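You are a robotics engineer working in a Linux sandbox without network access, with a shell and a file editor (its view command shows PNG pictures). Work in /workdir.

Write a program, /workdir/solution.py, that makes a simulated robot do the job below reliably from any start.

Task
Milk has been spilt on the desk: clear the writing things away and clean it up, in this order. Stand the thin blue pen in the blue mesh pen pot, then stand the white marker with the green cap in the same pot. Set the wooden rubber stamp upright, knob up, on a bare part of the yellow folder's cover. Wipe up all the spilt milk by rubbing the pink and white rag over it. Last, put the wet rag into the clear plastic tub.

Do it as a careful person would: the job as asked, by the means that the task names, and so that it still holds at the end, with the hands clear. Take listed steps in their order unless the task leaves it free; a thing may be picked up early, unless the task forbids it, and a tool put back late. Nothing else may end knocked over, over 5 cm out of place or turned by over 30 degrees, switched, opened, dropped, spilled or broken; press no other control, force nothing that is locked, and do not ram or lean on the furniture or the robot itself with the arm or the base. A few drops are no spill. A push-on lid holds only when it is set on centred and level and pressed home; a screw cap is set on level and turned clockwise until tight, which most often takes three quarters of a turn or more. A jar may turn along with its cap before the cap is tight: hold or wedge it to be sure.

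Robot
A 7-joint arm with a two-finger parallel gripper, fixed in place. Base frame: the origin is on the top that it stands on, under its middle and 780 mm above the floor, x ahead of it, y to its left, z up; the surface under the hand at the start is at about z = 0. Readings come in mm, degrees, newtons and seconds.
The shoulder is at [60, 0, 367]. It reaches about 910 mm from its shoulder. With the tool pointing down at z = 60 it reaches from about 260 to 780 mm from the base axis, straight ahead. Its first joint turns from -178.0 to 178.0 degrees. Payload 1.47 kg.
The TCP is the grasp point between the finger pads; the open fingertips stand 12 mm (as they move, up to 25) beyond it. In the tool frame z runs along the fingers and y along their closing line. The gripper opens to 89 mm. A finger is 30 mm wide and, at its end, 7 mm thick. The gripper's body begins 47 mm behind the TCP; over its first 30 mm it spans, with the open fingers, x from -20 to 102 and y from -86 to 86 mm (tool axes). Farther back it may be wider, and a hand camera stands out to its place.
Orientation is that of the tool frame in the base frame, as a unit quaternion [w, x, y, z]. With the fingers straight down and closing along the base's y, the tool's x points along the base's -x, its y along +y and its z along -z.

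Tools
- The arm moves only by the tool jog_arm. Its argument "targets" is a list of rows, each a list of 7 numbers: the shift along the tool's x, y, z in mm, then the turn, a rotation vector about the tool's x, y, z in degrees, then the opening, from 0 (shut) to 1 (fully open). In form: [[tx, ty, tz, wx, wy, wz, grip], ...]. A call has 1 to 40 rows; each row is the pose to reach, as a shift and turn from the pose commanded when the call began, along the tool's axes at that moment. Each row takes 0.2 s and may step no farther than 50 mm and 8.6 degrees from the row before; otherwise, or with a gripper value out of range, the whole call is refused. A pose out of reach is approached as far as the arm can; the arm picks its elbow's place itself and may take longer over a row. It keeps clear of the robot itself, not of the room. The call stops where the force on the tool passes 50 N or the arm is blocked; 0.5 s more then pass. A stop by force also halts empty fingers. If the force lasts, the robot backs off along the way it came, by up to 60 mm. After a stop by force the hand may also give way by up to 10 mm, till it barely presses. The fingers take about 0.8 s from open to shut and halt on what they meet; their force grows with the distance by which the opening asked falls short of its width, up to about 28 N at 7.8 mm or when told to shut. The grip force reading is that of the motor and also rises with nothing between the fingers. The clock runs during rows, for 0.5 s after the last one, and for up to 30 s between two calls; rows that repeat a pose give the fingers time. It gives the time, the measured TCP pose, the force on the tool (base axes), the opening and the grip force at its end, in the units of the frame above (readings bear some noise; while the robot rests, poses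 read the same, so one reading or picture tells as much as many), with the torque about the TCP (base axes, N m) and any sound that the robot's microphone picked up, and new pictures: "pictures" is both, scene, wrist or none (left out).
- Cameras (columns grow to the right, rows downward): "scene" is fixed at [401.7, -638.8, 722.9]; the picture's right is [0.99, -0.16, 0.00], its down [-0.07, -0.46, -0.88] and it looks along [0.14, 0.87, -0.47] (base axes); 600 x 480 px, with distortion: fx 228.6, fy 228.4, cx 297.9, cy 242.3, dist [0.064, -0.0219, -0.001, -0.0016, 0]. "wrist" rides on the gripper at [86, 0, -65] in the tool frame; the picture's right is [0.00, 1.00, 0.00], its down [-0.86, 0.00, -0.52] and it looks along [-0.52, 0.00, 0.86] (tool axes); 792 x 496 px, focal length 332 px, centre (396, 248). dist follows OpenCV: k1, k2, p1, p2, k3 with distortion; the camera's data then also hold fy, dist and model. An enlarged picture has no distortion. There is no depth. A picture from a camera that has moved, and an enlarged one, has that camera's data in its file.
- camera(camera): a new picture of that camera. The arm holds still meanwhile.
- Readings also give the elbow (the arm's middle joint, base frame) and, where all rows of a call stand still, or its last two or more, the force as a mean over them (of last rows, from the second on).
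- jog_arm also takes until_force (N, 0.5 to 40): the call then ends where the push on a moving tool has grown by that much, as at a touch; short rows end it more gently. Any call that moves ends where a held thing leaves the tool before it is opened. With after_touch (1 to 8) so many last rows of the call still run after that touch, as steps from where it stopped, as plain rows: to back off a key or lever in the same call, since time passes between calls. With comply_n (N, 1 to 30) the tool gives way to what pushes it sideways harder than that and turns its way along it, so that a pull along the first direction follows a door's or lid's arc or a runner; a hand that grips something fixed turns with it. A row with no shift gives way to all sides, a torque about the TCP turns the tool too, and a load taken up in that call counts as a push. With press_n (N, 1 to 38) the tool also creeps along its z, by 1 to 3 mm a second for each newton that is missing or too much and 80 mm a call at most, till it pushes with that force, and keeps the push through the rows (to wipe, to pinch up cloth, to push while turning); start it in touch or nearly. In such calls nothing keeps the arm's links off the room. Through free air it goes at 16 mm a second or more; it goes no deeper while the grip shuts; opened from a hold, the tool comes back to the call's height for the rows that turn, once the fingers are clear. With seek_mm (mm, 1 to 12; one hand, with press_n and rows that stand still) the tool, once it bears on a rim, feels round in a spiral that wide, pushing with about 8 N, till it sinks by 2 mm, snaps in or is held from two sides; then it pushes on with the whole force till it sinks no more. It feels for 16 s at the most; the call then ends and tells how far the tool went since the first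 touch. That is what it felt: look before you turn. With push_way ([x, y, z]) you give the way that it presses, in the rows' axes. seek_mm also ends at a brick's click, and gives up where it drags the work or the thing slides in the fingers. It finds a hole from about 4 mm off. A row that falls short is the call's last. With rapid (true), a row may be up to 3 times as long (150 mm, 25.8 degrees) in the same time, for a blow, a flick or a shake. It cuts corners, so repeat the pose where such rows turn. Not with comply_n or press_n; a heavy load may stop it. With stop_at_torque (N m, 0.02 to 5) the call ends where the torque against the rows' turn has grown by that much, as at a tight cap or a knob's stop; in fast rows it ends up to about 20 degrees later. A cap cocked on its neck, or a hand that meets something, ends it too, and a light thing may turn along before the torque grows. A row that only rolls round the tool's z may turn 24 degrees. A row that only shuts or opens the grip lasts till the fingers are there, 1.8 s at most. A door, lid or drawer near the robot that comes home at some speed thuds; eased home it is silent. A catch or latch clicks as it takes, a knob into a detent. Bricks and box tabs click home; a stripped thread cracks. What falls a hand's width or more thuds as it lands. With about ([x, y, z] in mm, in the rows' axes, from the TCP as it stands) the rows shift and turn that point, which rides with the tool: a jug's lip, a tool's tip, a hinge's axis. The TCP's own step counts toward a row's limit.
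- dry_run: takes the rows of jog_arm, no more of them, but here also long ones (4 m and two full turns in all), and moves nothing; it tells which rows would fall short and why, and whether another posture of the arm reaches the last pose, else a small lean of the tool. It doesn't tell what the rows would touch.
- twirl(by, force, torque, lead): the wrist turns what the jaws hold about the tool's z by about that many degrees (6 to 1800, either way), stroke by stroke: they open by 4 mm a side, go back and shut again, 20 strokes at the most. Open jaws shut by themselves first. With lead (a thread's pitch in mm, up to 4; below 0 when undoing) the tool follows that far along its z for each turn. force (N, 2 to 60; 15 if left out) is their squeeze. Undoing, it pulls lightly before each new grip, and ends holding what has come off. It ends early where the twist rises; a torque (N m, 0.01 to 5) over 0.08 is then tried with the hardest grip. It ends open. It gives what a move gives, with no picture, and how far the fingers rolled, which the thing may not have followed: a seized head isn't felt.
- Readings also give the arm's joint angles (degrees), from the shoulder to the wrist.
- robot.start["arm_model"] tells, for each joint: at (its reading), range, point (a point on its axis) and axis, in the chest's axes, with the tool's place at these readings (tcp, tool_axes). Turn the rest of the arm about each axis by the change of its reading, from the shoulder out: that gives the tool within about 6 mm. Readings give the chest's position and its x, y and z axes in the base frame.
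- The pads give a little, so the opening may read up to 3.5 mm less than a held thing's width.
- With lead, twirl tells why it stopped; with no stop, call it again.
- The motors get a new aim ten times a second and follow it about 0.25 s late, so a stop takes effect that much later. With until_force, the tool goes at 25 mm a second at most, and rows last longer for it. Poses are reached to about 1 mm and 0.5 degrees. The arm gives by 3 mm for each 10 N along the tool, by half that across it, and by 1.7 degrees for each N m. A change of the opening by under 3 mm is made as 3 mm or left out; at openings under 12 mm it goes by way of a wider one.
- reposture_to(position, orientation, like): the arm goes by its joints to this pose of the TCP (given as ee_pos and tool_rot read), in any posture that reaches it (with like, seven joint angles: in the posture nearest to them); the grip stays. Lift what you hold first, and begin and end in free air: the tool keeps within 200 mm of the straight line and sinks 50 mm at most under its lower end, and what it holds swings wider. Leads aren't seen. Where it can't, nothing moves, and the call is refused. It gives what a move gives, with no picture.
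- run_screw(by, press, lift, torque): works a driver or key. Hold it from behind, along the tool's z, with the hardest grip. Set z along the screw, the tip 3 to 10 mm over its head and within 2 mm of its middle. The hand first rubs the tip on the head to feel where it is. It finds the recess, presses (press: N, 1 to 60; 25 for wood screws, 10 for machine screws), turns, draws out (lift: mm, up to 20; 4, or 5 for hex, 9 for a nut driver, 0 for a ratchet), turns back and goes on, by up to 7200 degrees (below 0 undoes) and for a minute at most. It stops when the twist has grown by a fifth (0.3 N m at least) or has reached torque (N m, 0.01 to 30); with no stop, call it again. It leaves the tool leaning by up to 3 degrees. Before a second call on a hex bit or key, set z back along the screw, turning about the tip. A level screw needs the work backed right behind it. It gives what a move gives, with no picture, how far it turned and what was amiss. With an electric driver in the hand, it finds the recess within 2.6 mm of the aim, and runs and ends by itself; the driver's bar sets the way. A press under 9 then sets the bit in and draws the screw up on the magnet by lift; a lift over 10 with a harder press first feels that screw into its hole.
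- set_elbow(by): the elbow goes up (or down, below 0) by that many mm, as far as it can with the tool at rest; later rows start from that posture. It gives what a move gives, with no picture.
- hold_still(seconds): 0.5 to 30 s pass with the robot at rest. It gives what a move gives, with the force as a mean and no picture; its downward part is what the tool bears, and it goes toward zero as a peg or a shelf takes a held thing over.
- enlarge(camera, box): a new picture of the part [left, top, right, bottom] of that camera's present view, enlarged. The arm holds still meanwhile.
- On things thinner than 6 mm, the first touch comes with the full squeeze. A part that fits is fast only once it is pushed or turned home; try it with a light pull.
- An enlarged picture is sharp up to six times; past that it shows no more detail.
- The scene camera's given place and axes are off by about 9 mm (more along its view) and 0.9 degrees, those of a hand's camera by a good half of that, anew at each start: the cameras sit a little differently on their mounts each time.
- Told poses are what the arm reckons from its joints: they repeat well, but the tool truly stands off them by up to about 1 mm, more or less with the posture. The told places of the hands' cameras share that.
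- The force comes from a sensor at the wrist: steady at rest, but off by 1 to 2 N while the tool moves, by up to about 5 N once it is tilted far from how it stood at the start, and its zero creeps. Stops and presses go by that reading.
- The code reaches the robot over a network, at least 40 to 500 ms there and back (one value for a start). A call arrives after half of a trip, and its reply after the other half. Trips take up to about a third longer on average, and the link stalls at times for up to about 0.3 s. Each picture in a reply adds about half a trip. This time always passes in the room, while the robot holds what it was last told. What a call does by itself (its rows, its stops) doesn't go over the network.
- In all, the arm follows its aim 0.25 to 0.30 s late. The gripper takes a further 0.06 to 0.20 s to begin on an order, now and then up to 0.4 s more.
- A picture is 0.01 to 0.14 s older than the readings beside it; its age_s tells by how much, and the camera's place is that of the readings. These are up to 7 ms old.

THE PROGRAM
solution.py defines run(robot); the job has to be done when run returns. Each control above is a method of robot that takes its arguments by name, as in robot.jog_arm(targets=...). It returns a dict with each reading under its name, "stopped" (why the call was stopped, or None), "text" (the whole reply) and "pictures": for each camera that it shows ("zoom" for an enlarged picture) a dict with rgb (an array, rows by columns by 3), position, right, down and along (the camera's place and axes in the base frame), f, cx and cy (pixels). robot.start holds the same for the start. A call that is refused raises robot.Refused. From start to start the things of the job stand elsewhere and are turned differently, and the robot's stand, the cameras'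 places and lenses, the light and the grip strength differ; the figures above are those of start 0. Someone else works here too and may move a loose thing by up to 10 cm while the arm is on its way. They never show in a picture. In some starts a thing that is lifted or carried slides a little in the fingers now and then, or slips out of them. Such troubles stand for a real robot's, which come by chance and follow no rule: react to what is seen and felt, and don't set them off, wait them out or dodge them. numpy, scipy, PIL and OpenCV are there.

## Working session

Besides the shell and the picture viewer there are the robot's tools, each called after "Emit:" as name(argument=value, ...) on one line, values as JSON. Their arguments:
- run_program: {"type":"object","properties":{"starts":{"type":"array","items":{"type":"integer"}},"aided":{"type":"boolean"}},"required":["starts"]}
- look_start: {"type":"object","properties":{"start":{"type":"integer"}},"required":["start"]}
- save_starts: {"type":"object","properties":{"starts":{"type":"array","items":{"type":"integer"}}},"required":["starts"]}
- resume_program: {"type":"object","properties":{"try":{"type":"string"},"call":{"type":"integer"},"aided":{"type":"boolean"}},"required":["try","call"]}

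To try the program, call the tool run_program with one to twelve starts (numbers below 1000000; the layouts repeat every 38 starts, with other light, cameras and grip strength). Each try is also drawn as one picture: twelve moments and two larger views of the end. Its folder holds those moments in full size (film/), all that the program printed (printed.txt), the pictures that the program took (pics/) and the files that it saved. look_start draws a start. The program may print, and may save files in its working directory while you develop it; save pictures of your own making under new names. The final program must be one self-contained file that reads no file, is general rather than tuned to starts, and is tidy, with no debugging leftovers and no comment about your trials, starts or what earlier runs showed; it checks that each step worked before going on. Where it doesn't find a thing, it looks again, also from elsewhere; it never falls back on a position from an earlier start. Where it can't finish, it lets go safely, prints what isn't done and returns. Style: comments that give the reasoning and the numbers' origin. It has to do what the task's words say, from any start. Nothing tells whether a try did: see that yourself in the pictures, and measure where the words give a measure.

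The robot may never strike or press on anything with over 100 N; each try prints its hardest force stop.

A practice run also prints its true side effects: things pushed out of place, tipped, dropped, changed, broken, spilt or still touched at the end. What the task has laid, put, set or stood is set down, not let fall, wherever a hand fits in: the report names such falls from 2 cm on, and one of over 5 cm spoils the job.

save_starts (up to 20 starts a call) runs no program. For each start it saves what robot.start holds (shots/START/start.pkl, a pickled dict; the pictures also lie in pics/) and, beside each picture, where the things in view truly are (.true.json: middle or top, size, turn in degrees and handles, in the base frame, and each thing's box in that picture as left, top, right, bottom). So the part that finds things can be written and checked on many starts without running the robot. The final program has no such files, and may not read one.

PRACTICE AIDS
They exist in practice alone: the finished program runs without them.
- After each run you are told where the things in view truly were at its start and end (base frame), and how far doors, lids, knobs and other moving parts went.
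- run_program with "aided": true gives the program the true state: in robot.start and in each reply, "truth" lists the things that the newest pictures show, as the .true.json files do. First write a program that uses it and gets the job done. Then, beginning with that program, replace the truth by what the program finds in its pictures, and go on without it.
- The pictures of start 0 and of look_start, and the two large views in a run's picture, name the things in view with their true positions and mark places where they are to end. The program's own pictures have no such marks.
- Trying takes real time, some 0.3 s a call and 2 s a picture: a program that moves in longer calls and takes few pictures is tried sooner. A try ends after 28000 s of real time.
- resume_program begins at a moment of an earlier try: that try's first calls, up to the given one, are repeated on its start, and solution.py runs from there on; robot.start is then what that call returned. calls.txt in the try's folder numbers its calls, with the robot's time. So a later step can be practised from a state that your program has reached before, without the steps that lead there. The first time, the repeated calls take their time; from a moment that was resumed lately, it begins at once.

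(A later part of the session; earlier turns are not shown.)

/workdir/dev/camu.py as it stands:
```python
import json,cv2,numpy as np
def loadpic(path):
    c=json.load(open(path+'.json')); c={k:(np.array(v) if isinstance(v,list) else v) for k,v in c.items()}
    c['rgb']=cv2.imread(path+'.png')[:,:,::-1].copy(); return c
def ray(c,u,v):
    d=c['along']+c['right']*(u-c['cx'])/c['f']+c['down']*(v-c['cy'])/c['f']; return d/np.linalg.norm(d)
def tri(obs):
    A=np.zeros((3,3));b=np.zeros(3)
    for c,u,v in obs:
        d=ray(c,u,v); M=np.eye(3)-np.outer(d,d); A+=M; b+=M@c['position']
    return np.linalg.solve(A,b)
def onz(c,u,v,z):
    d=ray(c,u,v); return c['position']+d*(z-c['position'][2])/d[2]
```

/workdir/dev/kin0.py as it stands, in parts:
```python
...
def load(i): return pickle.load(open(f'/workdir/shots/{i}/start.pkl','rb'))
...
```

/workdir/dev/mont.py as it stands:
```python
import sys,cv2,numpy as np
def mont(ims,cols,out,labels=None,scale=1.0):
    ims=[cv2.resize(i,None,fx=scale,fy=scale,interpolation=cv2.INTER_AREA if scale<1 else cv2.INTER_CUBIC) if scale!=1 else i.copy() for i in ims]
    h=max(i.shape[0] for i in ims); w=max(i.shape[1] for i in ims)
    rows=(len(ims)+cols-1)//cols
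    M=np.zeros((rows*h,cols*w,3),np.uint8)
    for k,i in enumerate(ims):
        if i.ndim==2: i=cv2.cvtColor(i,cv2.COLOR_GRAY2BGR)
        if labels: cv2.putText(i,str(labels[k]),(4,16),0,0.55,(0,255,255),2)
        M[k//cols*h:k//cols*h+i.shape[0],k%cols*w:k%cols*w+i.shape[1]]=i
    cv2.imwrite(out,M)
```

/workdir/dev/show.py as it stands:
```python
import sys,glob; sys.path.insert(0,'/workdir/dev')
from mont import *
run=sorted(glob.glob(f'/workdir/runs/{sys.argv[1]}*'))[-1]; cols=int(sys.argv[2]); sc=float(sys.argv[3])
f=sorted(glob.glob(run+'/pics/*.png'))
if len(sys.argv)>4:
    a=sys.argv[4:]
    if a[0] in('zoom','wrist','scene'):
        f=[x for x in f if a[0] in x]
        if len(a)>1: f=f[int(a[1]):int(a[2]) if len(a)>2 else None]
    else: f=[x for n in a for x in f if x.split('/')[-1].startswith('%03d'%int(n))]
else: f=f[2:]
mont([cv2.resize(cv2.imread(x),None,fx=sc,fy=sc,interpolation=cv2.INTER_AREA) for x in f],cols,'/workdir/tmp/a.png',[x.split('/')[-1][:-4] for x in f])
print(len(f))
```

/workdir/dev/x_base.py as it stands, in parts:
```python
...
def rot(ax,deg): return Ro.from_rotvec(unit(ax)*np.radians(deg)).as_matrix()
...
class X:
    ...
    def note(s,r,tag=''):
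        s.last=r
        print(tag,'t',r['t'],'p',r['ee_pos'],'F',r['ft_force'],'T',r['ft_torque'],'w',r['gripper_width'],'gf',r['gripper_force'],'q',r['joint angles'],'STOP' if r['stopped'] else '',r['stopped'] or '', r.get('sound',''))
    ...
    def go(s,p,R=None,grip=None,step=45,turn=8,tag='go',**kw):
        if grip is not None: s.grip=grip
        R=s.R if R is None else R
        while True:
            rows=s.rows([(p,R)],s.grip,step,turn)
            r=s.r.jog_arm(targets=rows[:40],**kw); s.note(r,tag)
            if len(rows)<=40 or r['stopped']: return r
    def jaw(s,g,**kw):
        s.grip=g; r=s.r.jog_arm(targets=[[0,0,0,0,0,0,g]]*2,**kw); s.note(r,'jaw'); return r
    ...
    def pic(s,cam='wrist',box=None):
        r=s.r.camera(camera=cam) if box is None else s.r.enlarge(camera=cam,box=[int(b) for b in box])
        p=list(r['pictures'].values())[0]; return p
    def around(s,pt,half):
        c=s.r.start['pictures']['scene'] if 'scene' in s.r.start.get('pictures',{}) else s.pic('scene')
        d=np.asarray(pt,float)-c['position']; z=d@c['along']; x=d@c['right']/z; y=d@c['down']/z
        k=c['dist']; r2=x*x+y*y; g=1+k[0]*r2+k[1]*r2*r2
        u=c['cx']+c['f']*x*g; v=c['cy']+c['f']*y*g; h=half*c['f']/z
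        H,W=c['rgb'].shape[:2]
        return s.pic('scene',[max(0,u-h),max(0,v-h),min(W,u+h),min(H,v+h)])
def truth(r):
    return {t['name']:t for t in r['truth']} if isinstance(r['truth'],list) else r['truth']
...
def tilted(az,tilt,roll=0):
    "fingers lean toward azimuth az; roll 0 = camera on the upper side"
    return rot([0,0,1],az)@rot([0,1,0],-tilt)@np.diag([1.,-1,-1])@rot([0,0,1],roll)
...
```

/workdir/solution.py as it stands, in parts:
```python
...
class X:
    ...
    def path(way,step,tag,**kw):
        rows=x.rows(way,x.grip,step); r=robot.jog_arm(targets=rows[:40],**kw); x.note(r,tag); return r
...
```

Emit:
resume_program(try="runs/004_start0", call=9, aided=true)

```text
start 0: the program ran to its end; ended at 39 s after 24 calls; force stops 0; side effects: rag is still touched; picture: runs/005_start0/film.png
truly, at the start (base frame, mm): pen middle [765.0, -99.0, 5.0], turned -153.0 degrees; pen pot middle [550.0, -91.0, 49.0], turned -139.0 degrees; marker pen middle [677.0, 70.0, 9.0], turned 126.0 degrees; rubber stamp middle [406.0, -73.0, 39.0], turned -75.0 degrees; yellow folder middle [603.0, 370.0, 25.0], turned 6.0 degrees; pink rag middle [867.0, 219.0, 8.0], its own corners [[801.0, 137.0, 1.0], [923.0, 185.0, 1.0], [942.0, 296.0, 5.0], [790.0, 297.0, 1.0]], 46% lying open; clear tub middle [505.0, 77.0, 30.0], turned -17.0 degrees
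truly, at the end (base frame, mm): pen middle [765.0, -99.0, 5.0], turned -153.0 degrees; pen pot middle [550.0, -91.0, 49.0], turned -139.0 degrees; marker pen middle [677.0, 70.0, 9.0], turned 126.0 degrees; rubber stamp middle [406.0, -73.0, 39.0], turned -75.0 degrees; yellow folder middle [603.0, 370.0, 25.0], turned 6.0 degrees; pink rag middle [774.0, 161.0, 129.0], its own corners [[756.0, 149.0, 95.0], [806.0, 131.0, 55.0], [799.0, 201.0, 46.0], [743.0, 187.0, 93.0]], 15% lying open; clear tub middle [505.0, 77.0, 30.0], turned -17.0 degrees; right ctrl key middle [769.0, 385.0, 16.0], slid to -0.0 (shut 0.0, open 3.0); lower blue folder cover middle [612.0, 324.0, 16.0], turned to -0.0 degrees (shut 0.0, open 178.0); lower blue folder middle [613.0, 323.0, 14.0], turned 4.0 degrees; left key middle [798.0, 385.0, 16.0], slid to -0.0 (shut 0.0, open 3.0); down key middle [817.0, 385.0, 16.0], slid to -0.0 (shut 0.0, open 3.0); right key middle [836.0, 385.0, 16.0], slid to -0.0 (shut 0.0, open 3.0); keyboard cord middle [730.0, 388.0, 9.0]; upper blue folder cover middle [605.0, 339.0, 21.0], turned to -0.0 degrees (shut 0.0, open 178.0); upper blue folder middle [606.0, 338.0, 19.0], turned 4.0 degrees
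truly, parts that move: lower blue folder cover turns from 0 (shut) to 178 (open) degrees: -0 at the start, -0 to -0 on the way, -0 at the end; left key slides from 0 (shut) to 3 (open) mm: -0 at the start, -0 to -0 on the way, -0 at the end; upper blue folder cover turns from 0 (shut) to 178 (open) degrees: -0 at the start, -0 to -0 on the way, -0 at the end; down key slides from 0 (shut) to 3 (open) mm: -0 at the start, -0 to -0 on the way, -0 at the end; right key slides from 0 (shut) to 3 (open) mm: -0 at the start, -0 to -0 on the way, -0 at the end; number pad zero key slides from 0 (shut) to 3 (open) mm: -0 at the start, -0 to -0 on the way, -0 at the end; number pad dot key slides from 0 (shut) to 3 (open) mm: -0 at the start, -0 to -0 on the way, -0 at the end; up key slides from 0 (shut) to 3 (open) mm: -0 at the start, -0 to -0 on the way, -0 at the end
go t 21.4 p [828.8, 169.4, 178.5] F [0.5, 0.0, 0.0] T [-0.02, 0.07, 0.02] w 3.6 gf 5.1 q [-10.1, 66.1, 42.9, 61.6, -61.0, 42.5, 37.4]   
go t 23.8 p [828.8, 168.5, 48.8] F [0.2, -0.2, 0.2] T [0.03, 0.04, 0.04] w 3.6 gf 5.2 q [-6.0, 81.1, 38.3, 52.5, -66.9, 34.7, 39.9]   
go t 25.6 p [828.9, 170.3, 32.3] F [0.5, -0.1, 1.2] T [-0.01, 0.02, 0.01] w 3.6 gf 5.4 q [-4.8, 83.8, 37.8, 49.4, -66.0, 34.1, 38.8] STOP stopped in row 5: the force on the tool changed by as much as was asked; the commanded pose now lies on the row's line, as far along as the tool got 
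   rag {'name': 'pink rag', 'centre': [829.0, 168.0, 10.0], 'corners': [[781.0, 217.0, 7.0], [782.0, 138.0, 10.0], [858.0, 119.0, 1.0], [874.0, 195.0, 15.0]], 'top_z': 32.0, 'own_corners': [[806.0, 137.0, 1.0], [848.0, 139.0, 1.0], [844.0, 212.0, 4.0], [783.0, 214.0, 1.0]], 'lies_open': 0.19}
contact at 3.6257105331679256
w1 t 29.2 p [847.1, -11.2, 31.7] F [0.4, 0.1, 1.0] T [-0.01, 0.05, 0.01] w 3.6 gf 4.6 q [-20.7, 84.7, 40.0, 50.4, -58.8, 30.9, 18.1]   
w2 t 32.2 p [819.1, 108.6, 33.4] F [0.5, 0.1, 0.6] T [-0.05, 0.1, 0.0] w 3.6 gf 4.9 q [-13.6, 78.8, 37.0, 60.6, -68.4, 29.7, 39.2]   
w3 t 35.4 p [788.1, -0.4, 32.3] F [0.2, 0.4, 0.4] T [-0.01, 0.03, 0.03] w 3.6 gf 5.3 q [-27.8, 72.5, 35.6, 75.1, -71.1, 22.4, 37.0]   
go t 38.4 p [767.9, 158.7, 198.2] F [0.4, -0.2, 0.0] T [0.01, 0.07, 0.02] w 3.6 gf 5.2 q [-19.2, 52.6, 44.0, 84.5, -63.3, 37.1, 46.4]   
   rag {'name': 'pink rag', 'centre': [774.0, 163.0, 129.0], 'corners': [[736.0, 192.0, 113.0], [729.0, 131.0, 144.0], [823.0, 138.0, 81.0], [830.0, 192.0, 74.0]], 'top_z': 193.0, 'own_corners': [[755.0, 153.0, 94.0], [796.0, 132.0, 54.0], [799.0, 206.0, 47.0], [748.0, 191.0, 94.0]], 'lies_open': 0.15}
```

```bash
cd /workdir; python3 dev/show.py 005 4 0.6
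```

```text
15
```

View /workdir/tmp/a.png

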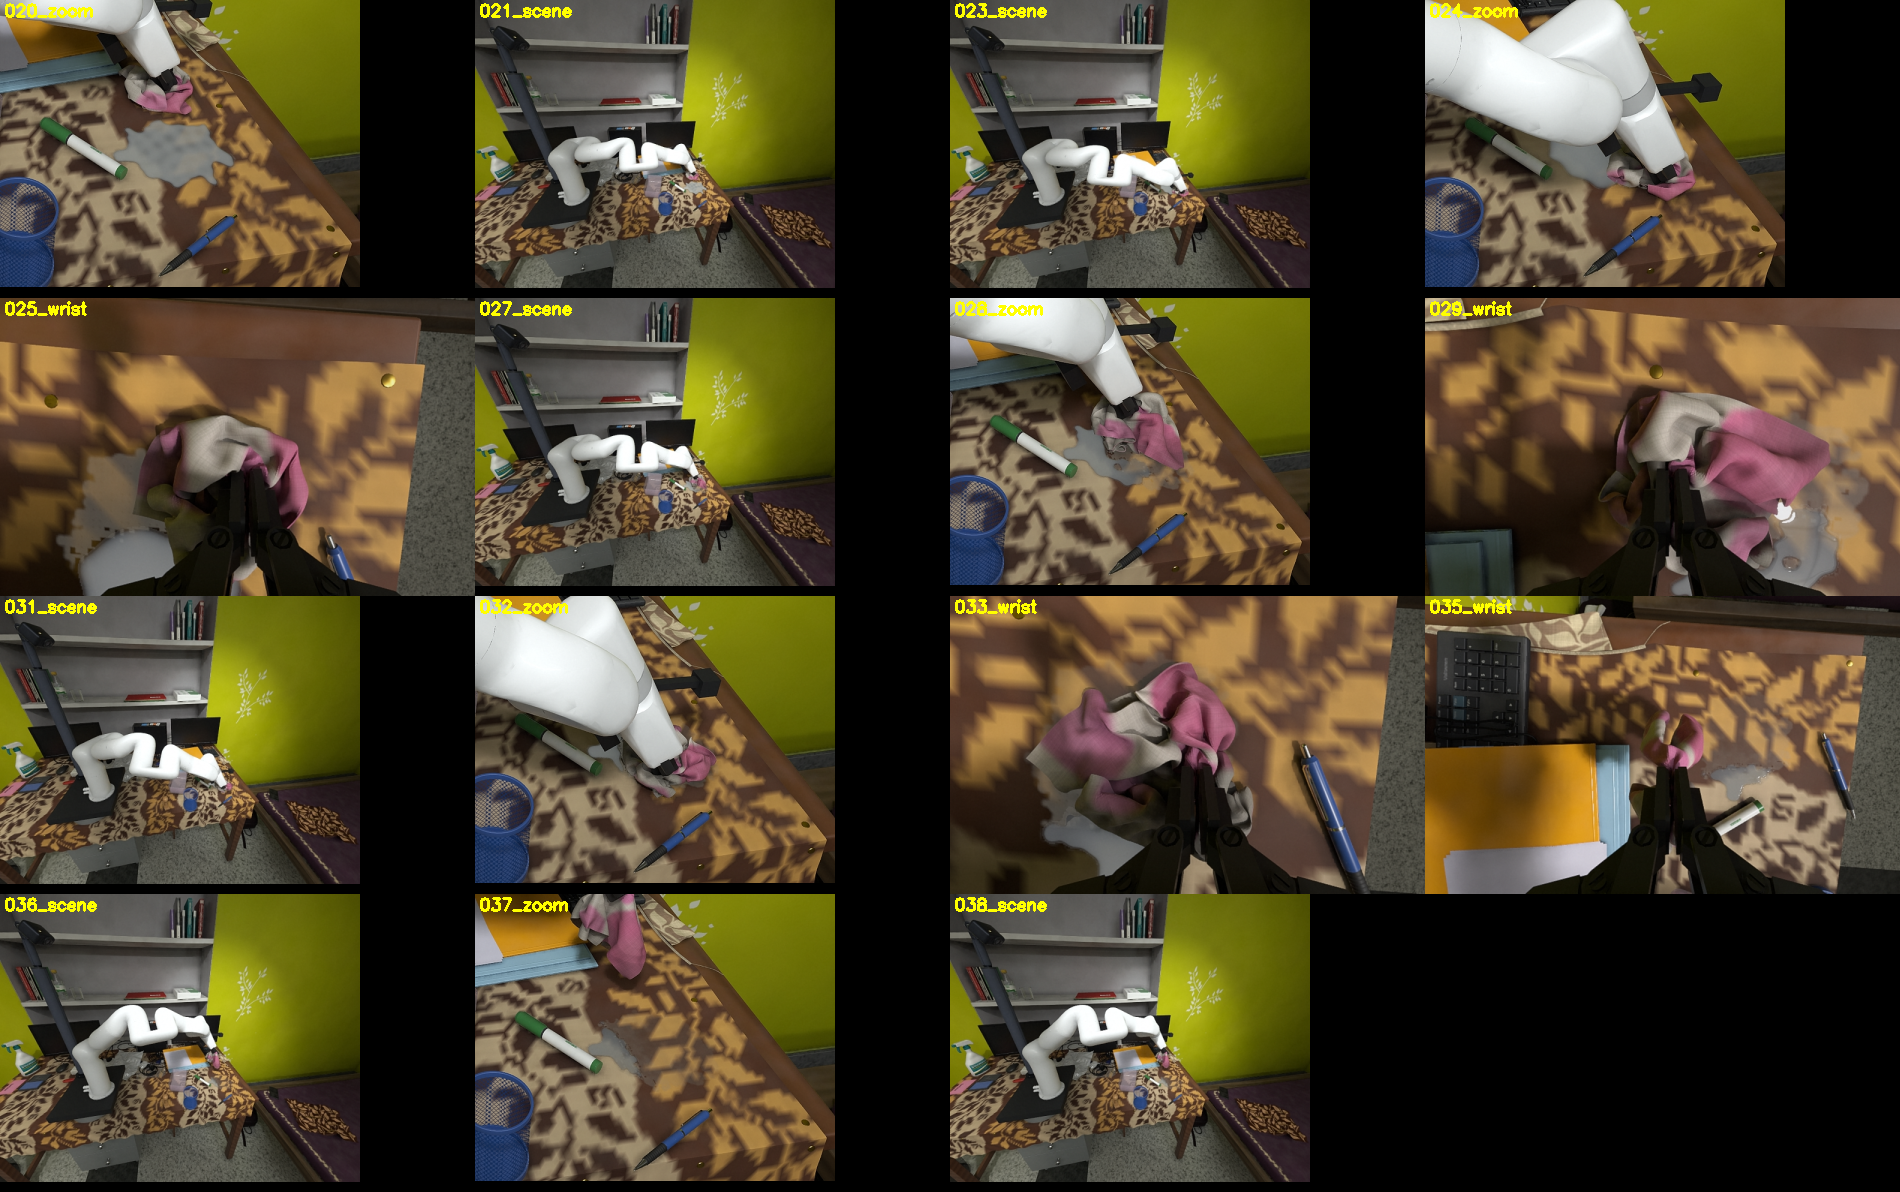

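```bash
cd /workdir; python3 - <<'E'
import sys; sys.path.insert(0,'dev')
from mont import *
a=cv2.imread('runs/005_start0/pics/035_wrist.png')[170:370,420:690]; b=cv2.imread('runs/005_start0/pics/037_zoom.png')[160:360,150:420]
mont([a,b],2,'tmp/a.png',None,2.5)
E
```

```text
(no output)
```

View /workdir/tmp/a.png

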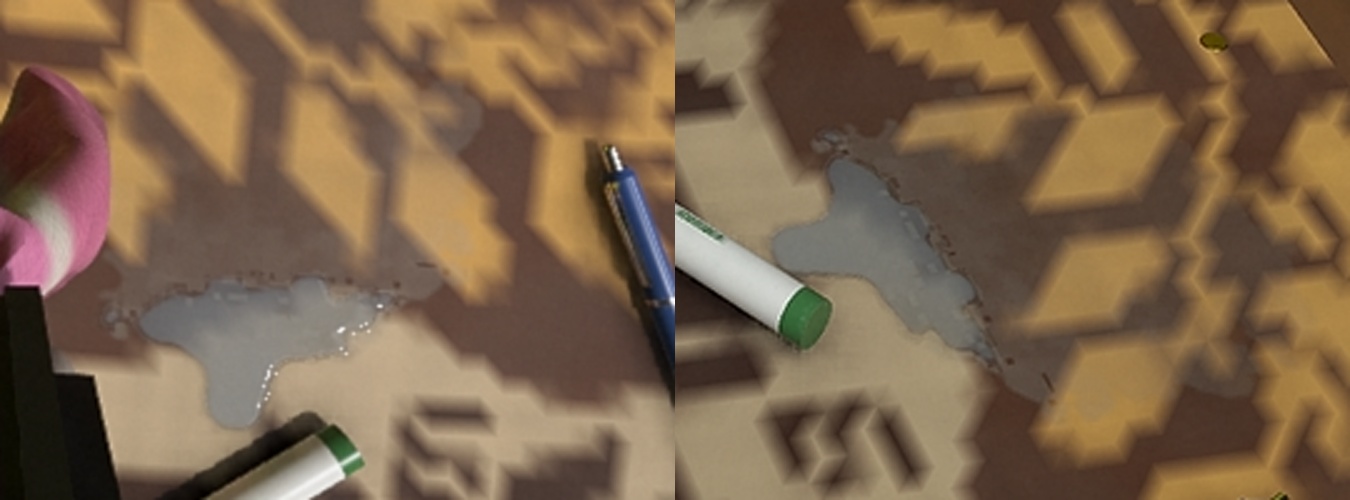

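```bash
cd /workdir; cat dev/x_base.py > solution.py; cat >> solution.py <<'E'
def run(robot):
    x=X(robot); x.grip=0.0
    def rag(r):
        t=truth(r).get('pink rag'); print('   rag',t and {k:t[k] for k in t if k!='box'})
    def path(way,step,tag,**kw):
        rows=x.rows(way,x.grip,step); print(len(rows)); r=robot.jog_arm(targets=rows[:40],**kw); x.note(r,tag); return r
    m=np.array([815,45,0.]); R=tilted(4,28); a=R[:,2]
    def at(px,py,h): return np.array([px,py,15*np.sin(np.radians(28))+h])-a*24.5
    for k,h in enumerate((3.0,1.0)):
        x.go(at(800,150,20),R,step=35)
        x.go(at(800,150,h),R,step=10)
        way=[]
        for j,px in enumerate((770,795,820,845,870)):
            ys=(115,-15) if j%2==0 else (-15,115)
            way+=[(at(px,ys[0],h),R),(at(px,ys[1],h),R)]
        path(way,25,'w')
        x.go(at(800,170,170),R,step=35); x.around(m,110)
    R=rot([0,0,1],-17)@tilted(0,0,0)
    x.go([505,77,250],R,step=30); x.pic(); rag(robot.camera(camera='wrist'))
    x.go([505,77,120],R,step=20); x.around([505,77,50],150)
    x.go([505,77,55],R,step=20); x.around([505,77,50],150);rag(robot.camera(camera='wrist'))
    x.jaw(0.45); x.go([505,77,200],R,step=25); x.around([505,77,50],150);rag(robot.camera(camera='wrist'))
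E
```

```text
(no output)
```

Emit:
resume_program(try="runs/005_start0", call=33, aided=true)

```text
start 0: the program ran to its end; ended at 76 s after 22 calls; force stops 0; side effects: none; picture: runs/006_start0/film.png
truly, at the start (base frame, mm): pen middle [765.0, -99.0, 5.0], turned -153.0 degrees; pen pot middle [550.0, -91.0, 49.0], turned -139.0 degrees; marker pen middle [677.0, 70.0, 9.0], turned 126.0 degrees; rubber stamp middle [406.0, -73.0, 39.0], turned -75.0 degrees; yellow folder middle [603.0, 370.0, 25.0], turned 6.0 degrees; pink rag middle [867.0, 219.0, 8.0], its own corners [[801.0, 137.0, 1.0], [923.0, 185.0, 1.0], [942.0, 296.0, 5.0], [790.0, 297.0, 1.0]], 46% lying open; clear tub middle [505.0, 77.0, 30.0], turned -17.0 degrees
truly, at the end (base frame, mm): pen middle [765.0, -99.0, 5.0], turned -153.0 degrees; pen pot middle [550.0, -91.0, 49.0], turned -139.0 degrees; marker pen middle [676.0, 69.0, 9.0], turned 122.0 degrees; rubber stamp middle [406.0, -73.0, 39.0], turned -75.0 degrees; yellow folder middle [603.0, 370.0, 25.0], turned 6.0 degrees; pink rag middle [495.0, 85.0, 22.0], its own corners [[455.0, 80.0, 21.0], [493.0, 69.0, 5.0], [509.0, 114.0, 5.0], [468.0, 118.0, 5.0]], 15% lying open; clear tub middle [505.0, 77.0, 30.0], turned -17.0 degrees; video lead middle [496.0, 307.0, 4.0]; bottom paper sheet middle [537.0, 338.0, 25.0], its own corners [[446.0, 226.0, 14.0], [642.0, 239.0, 15.0], [628.0, 450.0, 36.0], [432.0, 436.0, 35.0]], 100% lying open; top paper sheet middle [535.0, 339.0, 26.0], its own corners [[449.0, 224.0, 14.0], [644.0, 244.0, 16.0], [622.0, 454.0, 37.0], [427.0, 433.0, 35.0]], 100% lying open; middle paper sheet middle [535.0, 340.0, 26.0], its own corners [[452.0, 222.0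, 14.0], [646.0, 248.0, 17.0], [617.0, 458.0, 37.0], [423.0, 431.0, 35.0]], 100% lying open; near lead plug middle [317.0, 259.0, 20.0], turned 125.0 degrees; crumpled plastic bag middle [312.0, 246.0, 4.0], its own corners [[209.0, 159.0, 7.0], [398.0, 169.0, 0.0], [416.0, 330.0, 1.0], [216.0, 328.0, 0.0]], 80% lying open; near power lead middle [296.0, 236.0, 6.0]; lower blue folder cover middle [612.0, 324.0, 16.0], turned to -0.0 degrees (shut 0.0, open 178.0); lower blue folder middle [613.0, 323.0, 14.0], turned 4.0 degrees
truly, parts that move: number pad zero key slides from 0 (shut) to 3 (open) mm: -0 at the start, -0 to -0 on the way, -0 at the end; number pad dot key slides from 0 (shut) to 3 (open) mm: -0 at the start, -0 to -0 on the way, -0 at the end; number pad enter key slides from 0 (shut) to 3 (open) mm: -0 at the start, -0 to -0 on the way, -0 at the end; number pad three key slides from 0 (shut) to 3 (open) mm: -0 at the start, -0 to -0 on the way, -0 at the end; lower blue folder cover turns from 0 (shut) to 178 (open) degrees: -0 at the start, -0 to -0 on the way, -0 at the end; upper blue folder cover turns from 0 (shut) to 178 (open) degrees: -0 at the start, -0 to -0 on the way, -0 at the end; yellow folder cover turns from 0 (shut) to 178 (open) degrees: -0 at the start, -0 to -0 on the way, -0 at the end
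9.0, 34.1] F [-1.0, -0.3, 4.5] T [-0.02, 0.09, 0.02] w 3.6 gf 5.3 q [-11.3, 73.5, 33.8, 69.2, -71.7, 27.6, 49.5]   
36
w t 49.5 p [859.1, -12.7, 31.7] F [-0.5, 1.8, 4.0] T [0.1, 0.05, 0.02] w 3.6 gf 4.9 q [-18.2, 88.4, 41.6, 42.5, -55.9, 33.3, 13.2]   
go t 51.8 p [788.0, 167.5, 195.0] F [0.3, 0.0, 0.2] T [-0.01, 0.06, 0.02] w 3.6 gf 5.1 q [-15.9, 56.7, 43.8, 77.3, -62.9, 39.5, 44.1]   
go t 53.7 p [788.1, 149.0, 48.2] F [0.2, 0.1, -0.1] T [-0.02, 0.03, 0.0] w 3.6 gf 4.7 q [-12.0, 71.3, 34.2, 71.3, -72.1, 28.1, 50.3]   
go t 54.8 p [789.5, 149.4, 33.0] F [-0.9, -0.2, 4.0] T [-0.01, 0.07, 0.02] w 3.6 gf 5.5 q [-11.4, 73.8, 33.8, 69.1, -71.8, 27.1, 49.6]   
36
w t 62.8 p [858.3, -14.3, 30.7] F [0.6, 2.2, 4.2] T [0.03, 0.05, 0.0] w 3.6 gf 5.4 q [-18.4, 88.2, 41.5, 43.0, -57.0, 33.1, 14.3]   
go t 65.1 p [787.4, 168.4, 194.5] F [0.8, 0.0, 0.3] T [0.0, 0.1, 0.02] w 3.6 gf 5.3 q [-16.1, 57.3, 44.7, 76.9, -63.5, 40.6, 44.2]   
go t 68.0 p [504.7, 77.2, 248.3] F [0.0, -0.1, -0.1] T [0.01, 0.01, 0.02] w 3.6 gf 5.1 q [-71.3, 17.0, 84.1, 127.7, -21.7, 52.2, 42.8]   
   rag {'name': 'pink rag', 'centre': [496.0, 82.0, 180.0], 'corners': [[455.0, 109.0, 185.0], [452.0, 63.0, 164.0], [540.0, 36.0, 132.0], [555.0, 109.0, 115.0]], 'top_z': 250.0, 'own_corners': [[450.0, 67.0, 158.0], [498.0, 76.0, 93.0], [523.0, 108.0, 84.0], [473.0, 108.0, 159.0]], 'lies_open': 0.14}
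go t 70.3 p [504.9, 77.6, 120.6] F [0.3, 0.0, 0.2] T [0.01, 0.02, 0.01] w 3.6 gf 5.0 q [-45.0, 31.4, 53.7, 129.9, -42.5, 38.4, 57.2]   
go t 71.9 p [505.0, 76.7, 54.8] F [0.4, -0.1, 0.5] T [0.02, 0.04, 0.02] w 3.6 gf 5.2 q [-36.6, 40.4, 42.7, 127.3, -54.1, 32.9, 64.9]   
   rag {'name': 'pink rag', 'centre': [494.0, 84.0, 21.0], 'corners': [[475.0, 126.0, 5.0], [448.0, 60.0, 26.0], [513.0, 30.0, 5.0], [550.0, 97.0, 12.0]], 'top_z': 58.0, 'own_corners': [[455.0, 80.0, 21.0], [493.0, 69.0, 5.0], [509.0, 114.0, 5.0], [468.0, 118.0, 5.0]], 'lies_open': 0.15}
jaw t 73.8 p [504.7, 76.8, 54.9] F [0.3, 0.0, 0.2] T [0.01, 0.03, 0.02] w 39.6 gf 0.0 q [-36.7, 40.4, 42.7, 127.3, -54.1, 32.9, 64.9]   
go t 75.9 p [505.2, 76.0, 200.1] F [0.3, -0.1, 0.0] T [0.01, 0.06, 0.02] w 39.6 gf 0.0 q [-59.9, 22.2, 71.2, 129.7, -28.9, 46.5, 47.8]   
   rag {'name': 'pink rag', 'centre': [495.0, 85.0, 22.0], 'corners': [[475.0, 125.0, 8.0], [448.0, 60.0, 26.0], [513.0, 31.0, 5.0], [550.0, 98.0, 11.0]], 'top_z': 61.0, 'own_corners': [[455.0, 80.0, 21.0], [493.0, 69.0, 5.0], [509.0, 114.0, 5.0], [468.0, 118.0, 5.0]], 'lies_open': 0.15}
```

```bash
cd /workdir; python3 dev/show.py 006 3 0.9 zoom
```

```text
5
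```

View /workdir/tmp/a.png

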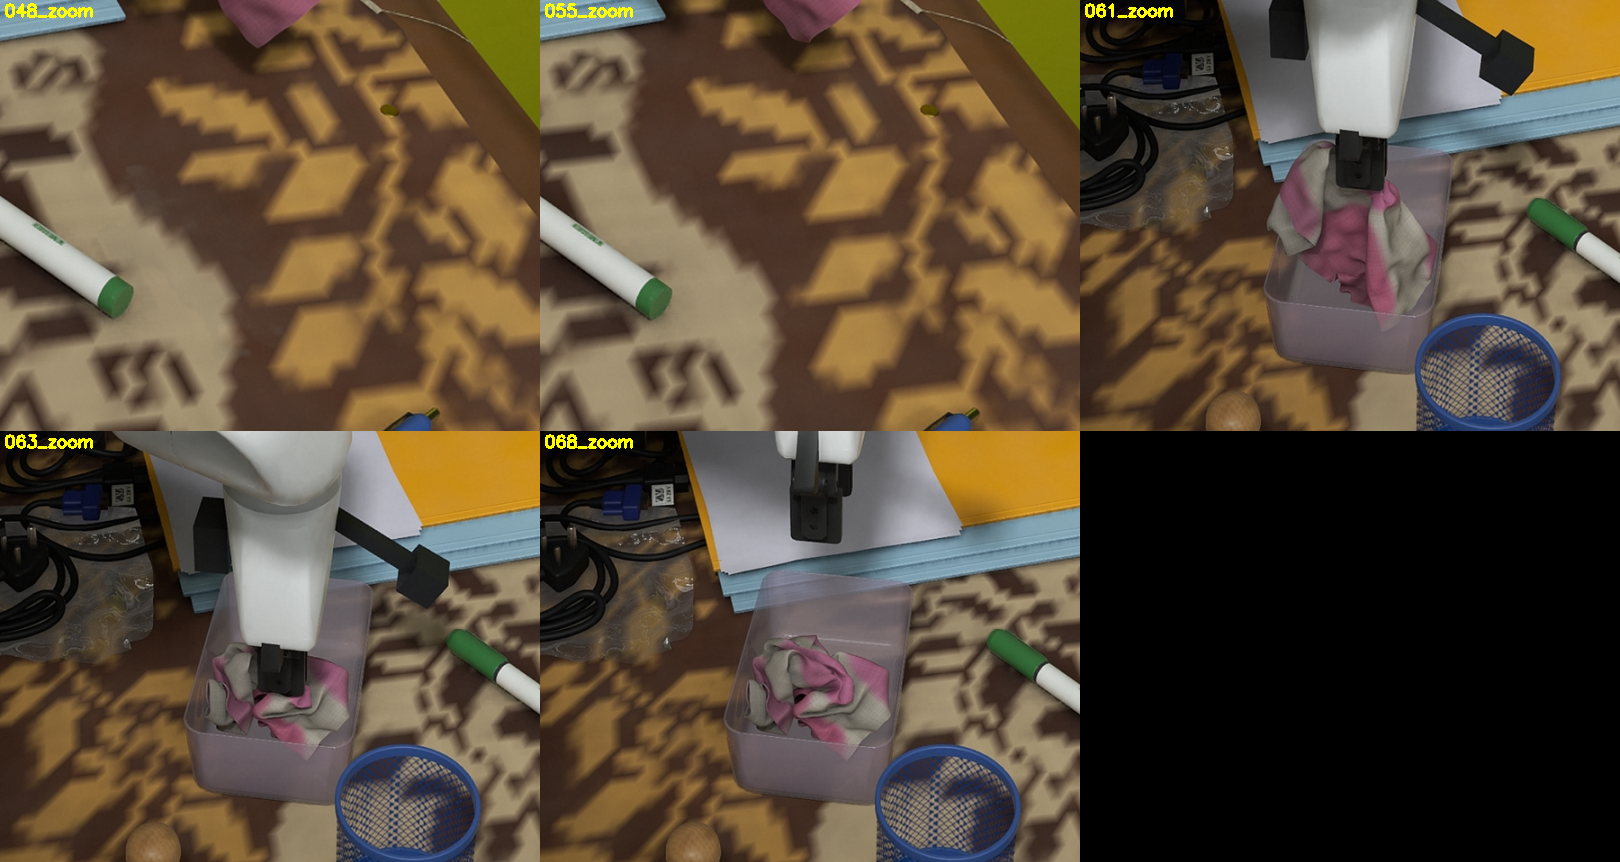

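```bash
cd /workdir
mkdir -p src; cat > src/p1_geometry.py <<'E'
"""Clears the writing things off a desk, wipes up spilt milk and puts the rag away.

Everything is found with the wrist camera, which is first calibrated on the pattern
of the desk cloth. Each grip and each put-down is picked from many candidate poses by
reach and by clearance, and each step is checked by eye or by touch before the next.
Units: mm, degrees and newtons, in the robot's base frame; the desk top is z = 0.
"""
import itertools
import math
from collections import namedtuple

import cv2
import numpy as np
from scipy import ndimage, optimize
from scipy.spatial.transform import Rotation


class Trouble(Exception):
    """An attempt went wrong in a way that a fresh look may mend."""


# ----------------------------------------------------------------------------------
# Vectors and solids. Functions take single values or arrays of them alike.
# ----------------------------------------------------------------------------------

UP = np.array([0.0, 0.0, 1.0])
Pose = namedtuple("Pose", "pos rot")


def length(v):
    return np.linalg.norm(v, axis=-1)


def unit(v):
    v = np.asarray(v, float)
    return v / np.maximum(length(v), 1e-9)[..., None]


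def dot(a, b):
    return (a * b).sum(-1, keepdims=True)


def level(v):
    """The horizontal part of a vector."""
    return np.asarray(v, float) * [1, 1, 0]


def at_height(point, z):
    return np.array([point[0], point[1], z], float)


def heading(degrees):
    a = np.radians(degrees)
    return np.stack([np.cos(a), np.sin(a), np.zeros_like(a)], -1)


def bearing(v):
    return np.degrees(np.arctan2(v[..., 1], v[..., 0]))


def turn(axis, degrees):
    """Matrices that turn about the axis by the angle."""
    vectors = unit(axis) * np.radians(degrees)[..., None]
    matrices = Rotation.from_rotvec(vectors.reshape(-1, 3)).as_matrix()
    return matrices.reshape(vectors.shape[:-1] + (3, 3))


def angle_about(a, b, axis):
    return np.degrees(np.arctan2(dot(np.cross(a, b), axis), dot(a, b)))[..., 0]


def angle_between(a, b):
    return np.degrees(np.arccos(np.clip(dot(unit(a), unit(b))[..., 0], -1, 1)))


def frame(z, y):
    """Axes (as columns) with this z and with y as near to the given one as can be."""
    z = unit(z)
    y = unit(y - dot(y, z) * z)
    return np.stack([np.cross(y, z), y, np.broadcast_to(z, y.shape)], -1)


def apply(rot, v):
    return np.einsum("...ij,...j->...i", rot, v)


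def combinations(*choices):
    """One flat array for each list of choices, together running through all mixes."""
    return [g.ravel() for g in np.meshgrid(*map(np.atleast_1d, choices), indexing="ij")]


def pick(poses, index):
    return Pose(poses.pos[index], poses.rot[index])


def shifted(pose, by):
    return Pose(pose.pos + by, pose.rot)


def outside(excess):
    """Signed distance to a solid, from the distances beyond its pairs of faces."""
    return length(np.maximum(excess, 0)) + np.minimum(excess.max(-1), 0)


def block(centre, axes, half):
    return lambda p: outside(np.abs((p - centre) @ axes) - half)


def drum(centre, radius, top):
    return lambda p: outside(np.stack([length(p[..., :2] - centre[:2]) - radius,
                                       p[..., 2] - top], -1))


def tube(centre, radius, top):
    return lambda p: outside(np.stack([np.abs(length(p[..., :2] - centre[:2]) - radius) - 2,
                                       p[..., 2] - top], -1))


def rod(a, b, radius):
    def distance(p):
        share = np.clip(dot(p - a, b - a) / dot(b - a, b - a), 0, 1)
        return length(p - a - share * (b - a)) - radius
    return distance


# ----------------------------------------------------------------------------------
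# The arm. Lengths are those of robot.start["arm_model"] turned back to its rest posture.
# ----------------------------------------------------------------------------------

SHOULDER = np.array([60.0, 0.0, 367.0])
UPPER_ARM = np.array([52.5, 0.0, 293.0])     # shoulder to elbow
FOREARM = np.array([77.5, 0.0, -342.5])      # elbow to wrist
WRIST_ASIDE, WRIST_BACK = 76.0, 247.0        # the wrist, seen from the TCP
JOINT_LOW = np.array([-175, -116, -175, -3, -175, -95, -175.0])
JOINT_HIGH = np.array([175, 118, 175, 181, 175, 178, 175.0])
FULL_OPENING = 88.8


def forward(joints):
    """Tool poses and spheres round the arm's links, for rows of joint angles."""
    q = np.asarray(joints, float).T
    sideways = np.array([0.0, 1.0, 0.0])
    upper = turn(UP, q[0]) @ turn(sideways, q[1]) @ turn(UP, q[2])
    fore = upper @ turn(sideways, q[3] - 180)
    hand = fore @ turn(-UP, q[4]) @ turn(sideways, q[5])
    elbow = SHOULDER + upper @ UPPER_ARM
    wrist = elbow + fore @ FOREARM
    tool = Pose(wrist + hand @ np.array([WRIST_ASIDE, 0, -WRIST_BACK]),
                hand @ turn(-UP, q[6]) * [1, -1, -1])
    # The wrist's motor stands out along the sixth axis; both sides are kept clear.
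    motor, back = 55 * hand[..., 1], fore[..., 2]
    links = [wrist + motor, wrist - motor, wrist + 80 * back + motor, wrist + 80 * back - motor,
             wrist + 170 * back, wrist + 260 * back, elbow]
    return tool, np.stack(links, -2)


LINK_RADII = np.array([48, 48, 48, 48, 55, 65, 90.0])


def inverse(poses, side, swivel):
    """Joint angles for tool poses, with a flag for those that are truly reached.

    side is the sign of the sixth joint; swivel swings the elbow away from straight up.
    The wrist's place and the forearm's direction depend on each other, so both are iterated.
    """
    upper, fore = length(UPPER_ARM), length(FOREARM)
    upper_bend = math.atan2(UPPER_ARM[0], UPPER_ARM[2])
    fore_bend = math.atan2(FOREARM[0], -FOREARM[2])
    fingers = poses.rot[..., 2]
    behind = poses.pos - WRIST_BACK * fingers - SHOULDER
    swivel, side = np.radians(swivel)[..., None], np.asarray(side)[..., None]
    aside = side * unit(behind - dot(behind, fingers) * fingers)
    for _ in range(16):
        span = behind - WRIST_ASIDE * aside
        reach = length(span)[..., None]
        out = span / reach
        up = unit(UP - out[..., 2:] * out)
        up = up * np.cos(swivel) + np.cross(out, up) * np.sin(swivel)
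        at_wrist = fore_bend + np.arccos(np.clip(
            (fore ** 2 + reach ** 2 - upper ** 2) / (2 * fore * reach), -1, 1))
        fifth = np.cos(at_wrist) * out - np.sin(at_wrist) * up
        change = side * unit(fifth - dot(fifth, fingers) * fingers) - aside
        aside = unit(aside + 0.7 * change)
    at_shoulder = upper_bend + np.arccos(np.clip(
        (upper ** 2 + reach ** 2 - fore ** 2) / (2 * upper * reach), -1, 1))
    third = np.cos(at_shoulder) * out + np.sin(at_shoulder) * up
    fourth, sixth = np.cross(up, out), np.cross(aside, fingers)
    second = unit(np.cross(UP, third))
    second = second * np.sign(dot(second, fourth))
    joints = np.stack([bearing(second) - 90, angle_about(UP, third, second),
                       angle_about(second, fourth, third),
                       np.degrees(at_shoulder + at_wrist)[..., 0],
                       angle_about(fourth, sixth, fifth), angle_about(fifth, fingers, sixth),
                       angle_about(aside, poses.rot[..., 0], fingers)], -1)
    joints[..., 0] = (joints[..., 0] + 180) % 360 - 180
    # The stretched arm spans 649 mm; 3 mm are kept so that the elbow never locks.
    reached = (length(change) < 0.02) & (reach[..., 0] < upper + fore - 3)
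    reached &= ((joints > JOINT_LOW + 4) & (joints < JOINT_HIGH - 4)).all(-1)
    return joints, reached


def strain(joints):
    """How awkward a posture is: near a joint's end, with a straight wrist or a locked elbow."""
    room = np.minimum(joints - JOINT_LOW, JOINT_HIGH - joints)
    return ((np.maximum(25 - room, 0) / 15) ** 2).sum(-1) \
        + (np.maximum(25 - np.abs(joints[..., 5]), 0) / 12) ** 2 \
        + (np.maximum(50 - joints[..., 3], 0) / 12) ** 2 \
        + (joints[..., 4] / 130) ** 4 + (joints[..., 0] / 110) ** 4


# ----------------------------------------------------------------------------------
# The hand, in tool axes. The stated sizes are filled out from pictures of it.
# ----------------------------------------------------------------------------------

FINGER_WIDTH, FINGER_THICKNESS = 30.0, 7.0
CAMERA_PLACE = np.array([86.0, 0.0, -65.0])
# Things are looked at 8 degrees above the picture's middle, where no finger hides them.
CAMERA_AIM = unit([-math.sin(math.radians(23)), 0.0, math.cos(math.radians(23))])


def fingertip(opening):
    """How far the tips stand beyond the TCP: they ride on 55 mm links (12 open, 25 shut)."""
    return math.sqrt(55 ** 2 - (opening / 2 - 9) ** 2) - 29.9


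def tip_corners(opening):
    x, y = FINGER_WIDTH / 2, opening / 2 + FINGER_THICKNESS
    return np.stack(combinations([-x, x], [-y, y], fingertip(opening)), -1)


def tip_drop(rot, opening):
    """How far the lowest corner of a fingertip lies below the TCP."""
    return -(rot[..., 2, :] @ tip_corners(opening).T).min(-1)


def finger_spheres(opening):
    """Rows of x, y, z and radius that cover both fingers and their links."""
    y, z = opening / 2, fingertip(opening)
    link = math.asin((y - 9) / 55) + math.radians(21)
    one = [(x, y + 3.5, z - back, 4) for x in (-11, 0, 11) for back in (4, 13)]
    one += [(x, y + 8, z - back, 8) for x in (-8, 8) for back in (27, 37, 47)]
    one += [(0, y + 18, z - 50, 9), (0, y + 26, z - 61, 10),
            (0, 35 + 48 * math.sin(link), -91 + 48 * math.cos(link), 10)]
    one = np.array(one, float)
    return np.vstack([one, one * [1, -1, 1, 1]])


BODY_SPHERES = np.array(
    [(x, y, -56, 9) for x in (-11, 11) for y in (-40, -14, 14, 40)]
    + [(0, y, -80, 25) for y in (-26, 0, 26)] + [(0, y, -113, 37) for y in (-15, 15)]
    + [(0, 0, z, 46) for z in (-155, -195, -235, -265)]      # flange and last link
    + [(-39, y, z, 14) for y in (-7, 7) for z in (-80, -102)]    # box on the back
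    + [(94, 0, -78, 23), (65, 0, -100, 10)], float)          # camera and its stalk


def place_spheres(poses, spheres):
    return poses.pos[..., None, :] + np.einsum("...ij,kj->...ki", poses.rot, spheres[:, :3])


def gap(solids, centres, radii):
    """The least distance from each set of spheres to the solids."""
    return np.min([(solid(centres) - radii).min(-1) for solid in solids], 0)


def desk(p):
    return p[..., 2]


def hand_gap(solids, poses, opening):
    """Clearance of the hand; only the fingers may come down to the desk."""
    fingers = finger_spheres(opening)
    return np.minimum(gap(solids, place_spheres(poses, fingers), fingers[:, 3]),
                      gap(solids + [desk], place_spheres(poses, BODY_SPHERES), BODY_SPHERES[:, 3]))


def tightness(clearance, wanted=14.0, least=0.0):
    """The cost of a clearance: none from the wanted one on, endless below the least."""
    return np.where(clearance < least, np.inf,
                    8 * (np.maximum(wanted - clearance, 0) / wanted) ** 2)


def best_postures(stations, solids, near):
    """For each candidate, the easiest posture that passes through all its stations.

    stations is a list of pose arrays of one length. Returns the cost and the joint angles
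    at the first station; swinging far from the joint angles `near` costs a little.
    """
    side, swivel = (c[:, None] for c in combinations([1, -1], [0.0, -25, 25, -50, 50]))
    cost, first = (swivel / 40) ** 2, None
    for poses in stations:
        joints, reached = inverse(poses, side, swivel)
        links = forward(joints[reached])[1] if reached.any() else np.zeros((0, 7, 3))
        extra = np.full(reached.shape, np.inf)
        extra[reached] = strain(joints[reached]) \
            + tightness(gap(solids + [desk], links, LINK_RADII), 30)
        if first is None:
            first = joints
        # The wrist must not have to pass a joint's end between two stations.
        extra[np.abs(joints - first)[..., 4:].max(-1) > 110] = np.inf
        cost = cost + extra / len(stations)
    cost = cost + (np.abs(first - near).max(-1) / 150) ** 2
    best, each = cost.argmin(0), np.arange(cost.shape[1])
    return cost[best, each], first[best, each]


Option = namedtuple("Option", "cost index joints")


def rank(cost, stations, solids, near, shortlist=250):
    """The candidates that the arm can do, cheapest first, taken in batches by their own cost."""
    order = np.argsort(cost, kind="stable")
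    order = order[np.isfinite(cost[order])]
    options = []
    for begin in range(0, len(order), shortlist):
        batch = order[begin:begin + shortlist]
        if options and cost[batch[0]] > options[0].cost - 0.5:
            break
        extra, joints = best_postures([pick(s, batch) for s in stations], solids, near)
        options += [Option(cost[i] + e, i, q) for i, e, q in zip(batch, extra, joints) if e < np.inf]
        options.sort(key=lambda option: option.cost)
    return options
E
python3 - <<'E'
import sys,time; sys.path.insert(0,'src'); sys.path.insert(0,'dev')
from p1_geometry import *; import kin0
np.set_printoptions(precision=1,suppress=True,linewidth=150)
s=kin0.load(0); print(forward([s['joint angles']])[0])
rng=np.random.default_rng(0)
p=rng.uniform([250,-300,20],[750,300,300],(250,3)); R=frame(-UP+rng.normal(0,.4,(250,3)),rng.normal(size=(250,3)))
t=time.time(); c,q=best_postures([Pose(p,R)],[drum(SHOULDER,60,300)],np.array([0,0,0,110,0,70,0])); print(time.time()-t,np.isfinite(c).mean())
ok=np.isfinite(c); T,_=forward(q[ok]); print(np.abs(T.pos-p[ok]).max(),np.abs(T.rot-R[ok]).max())
# overlay the hand model on the enlarged scene pictures
from camu import *; from mont import *
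ims=[]
for n,w,rz in(('002',88.8,0),('005',88.8,-90),('007',35.6,-90),('009',0,-90)):
    c=loadpic(f'runs/003_start0/pics/{n}_zoom'); im=c['rgb'][:,:,::-1].copy()
    P=Pose(np.array([440.,-300,480]),turn(UP,rz)@np.diag([-1.,1,-1])); S=np.vstack([finger_spheres(w),BODY_SPHERES])
    X=place_spheres(P,S); r=S[:,3]
    if n=='002': X=np.vstack([X,forward([[86.7,-66.2,-56.5,83.2,-65.4,123.0,-175.3]])[1][0]]); r=np.r_[r,LINK_RADII]
    for x,rr in zip(X,r):
        d=x-c['position']; z=d@c['along']; cv2.circle(im,(int(c['cx']+c['f']*(d@c['right'])/z),int(c['cy']+c['f']*(d@c['down'])/z)),int(rr*c['f']/z),(0,0,255),1)
    ims.append(im)
mont(ims,2,'tmp/a.png')
E
```

```text
Pose(pos=array([[504.8,   2.7, 379.8]]), rot=array([[[-1., -0.,  0.],
        [-0.,  1.,  0.],
        [-0.,  0., -1.]]]))
0.012293338775634766 0.9
0.172815791570315 0.0004984014852972285
```

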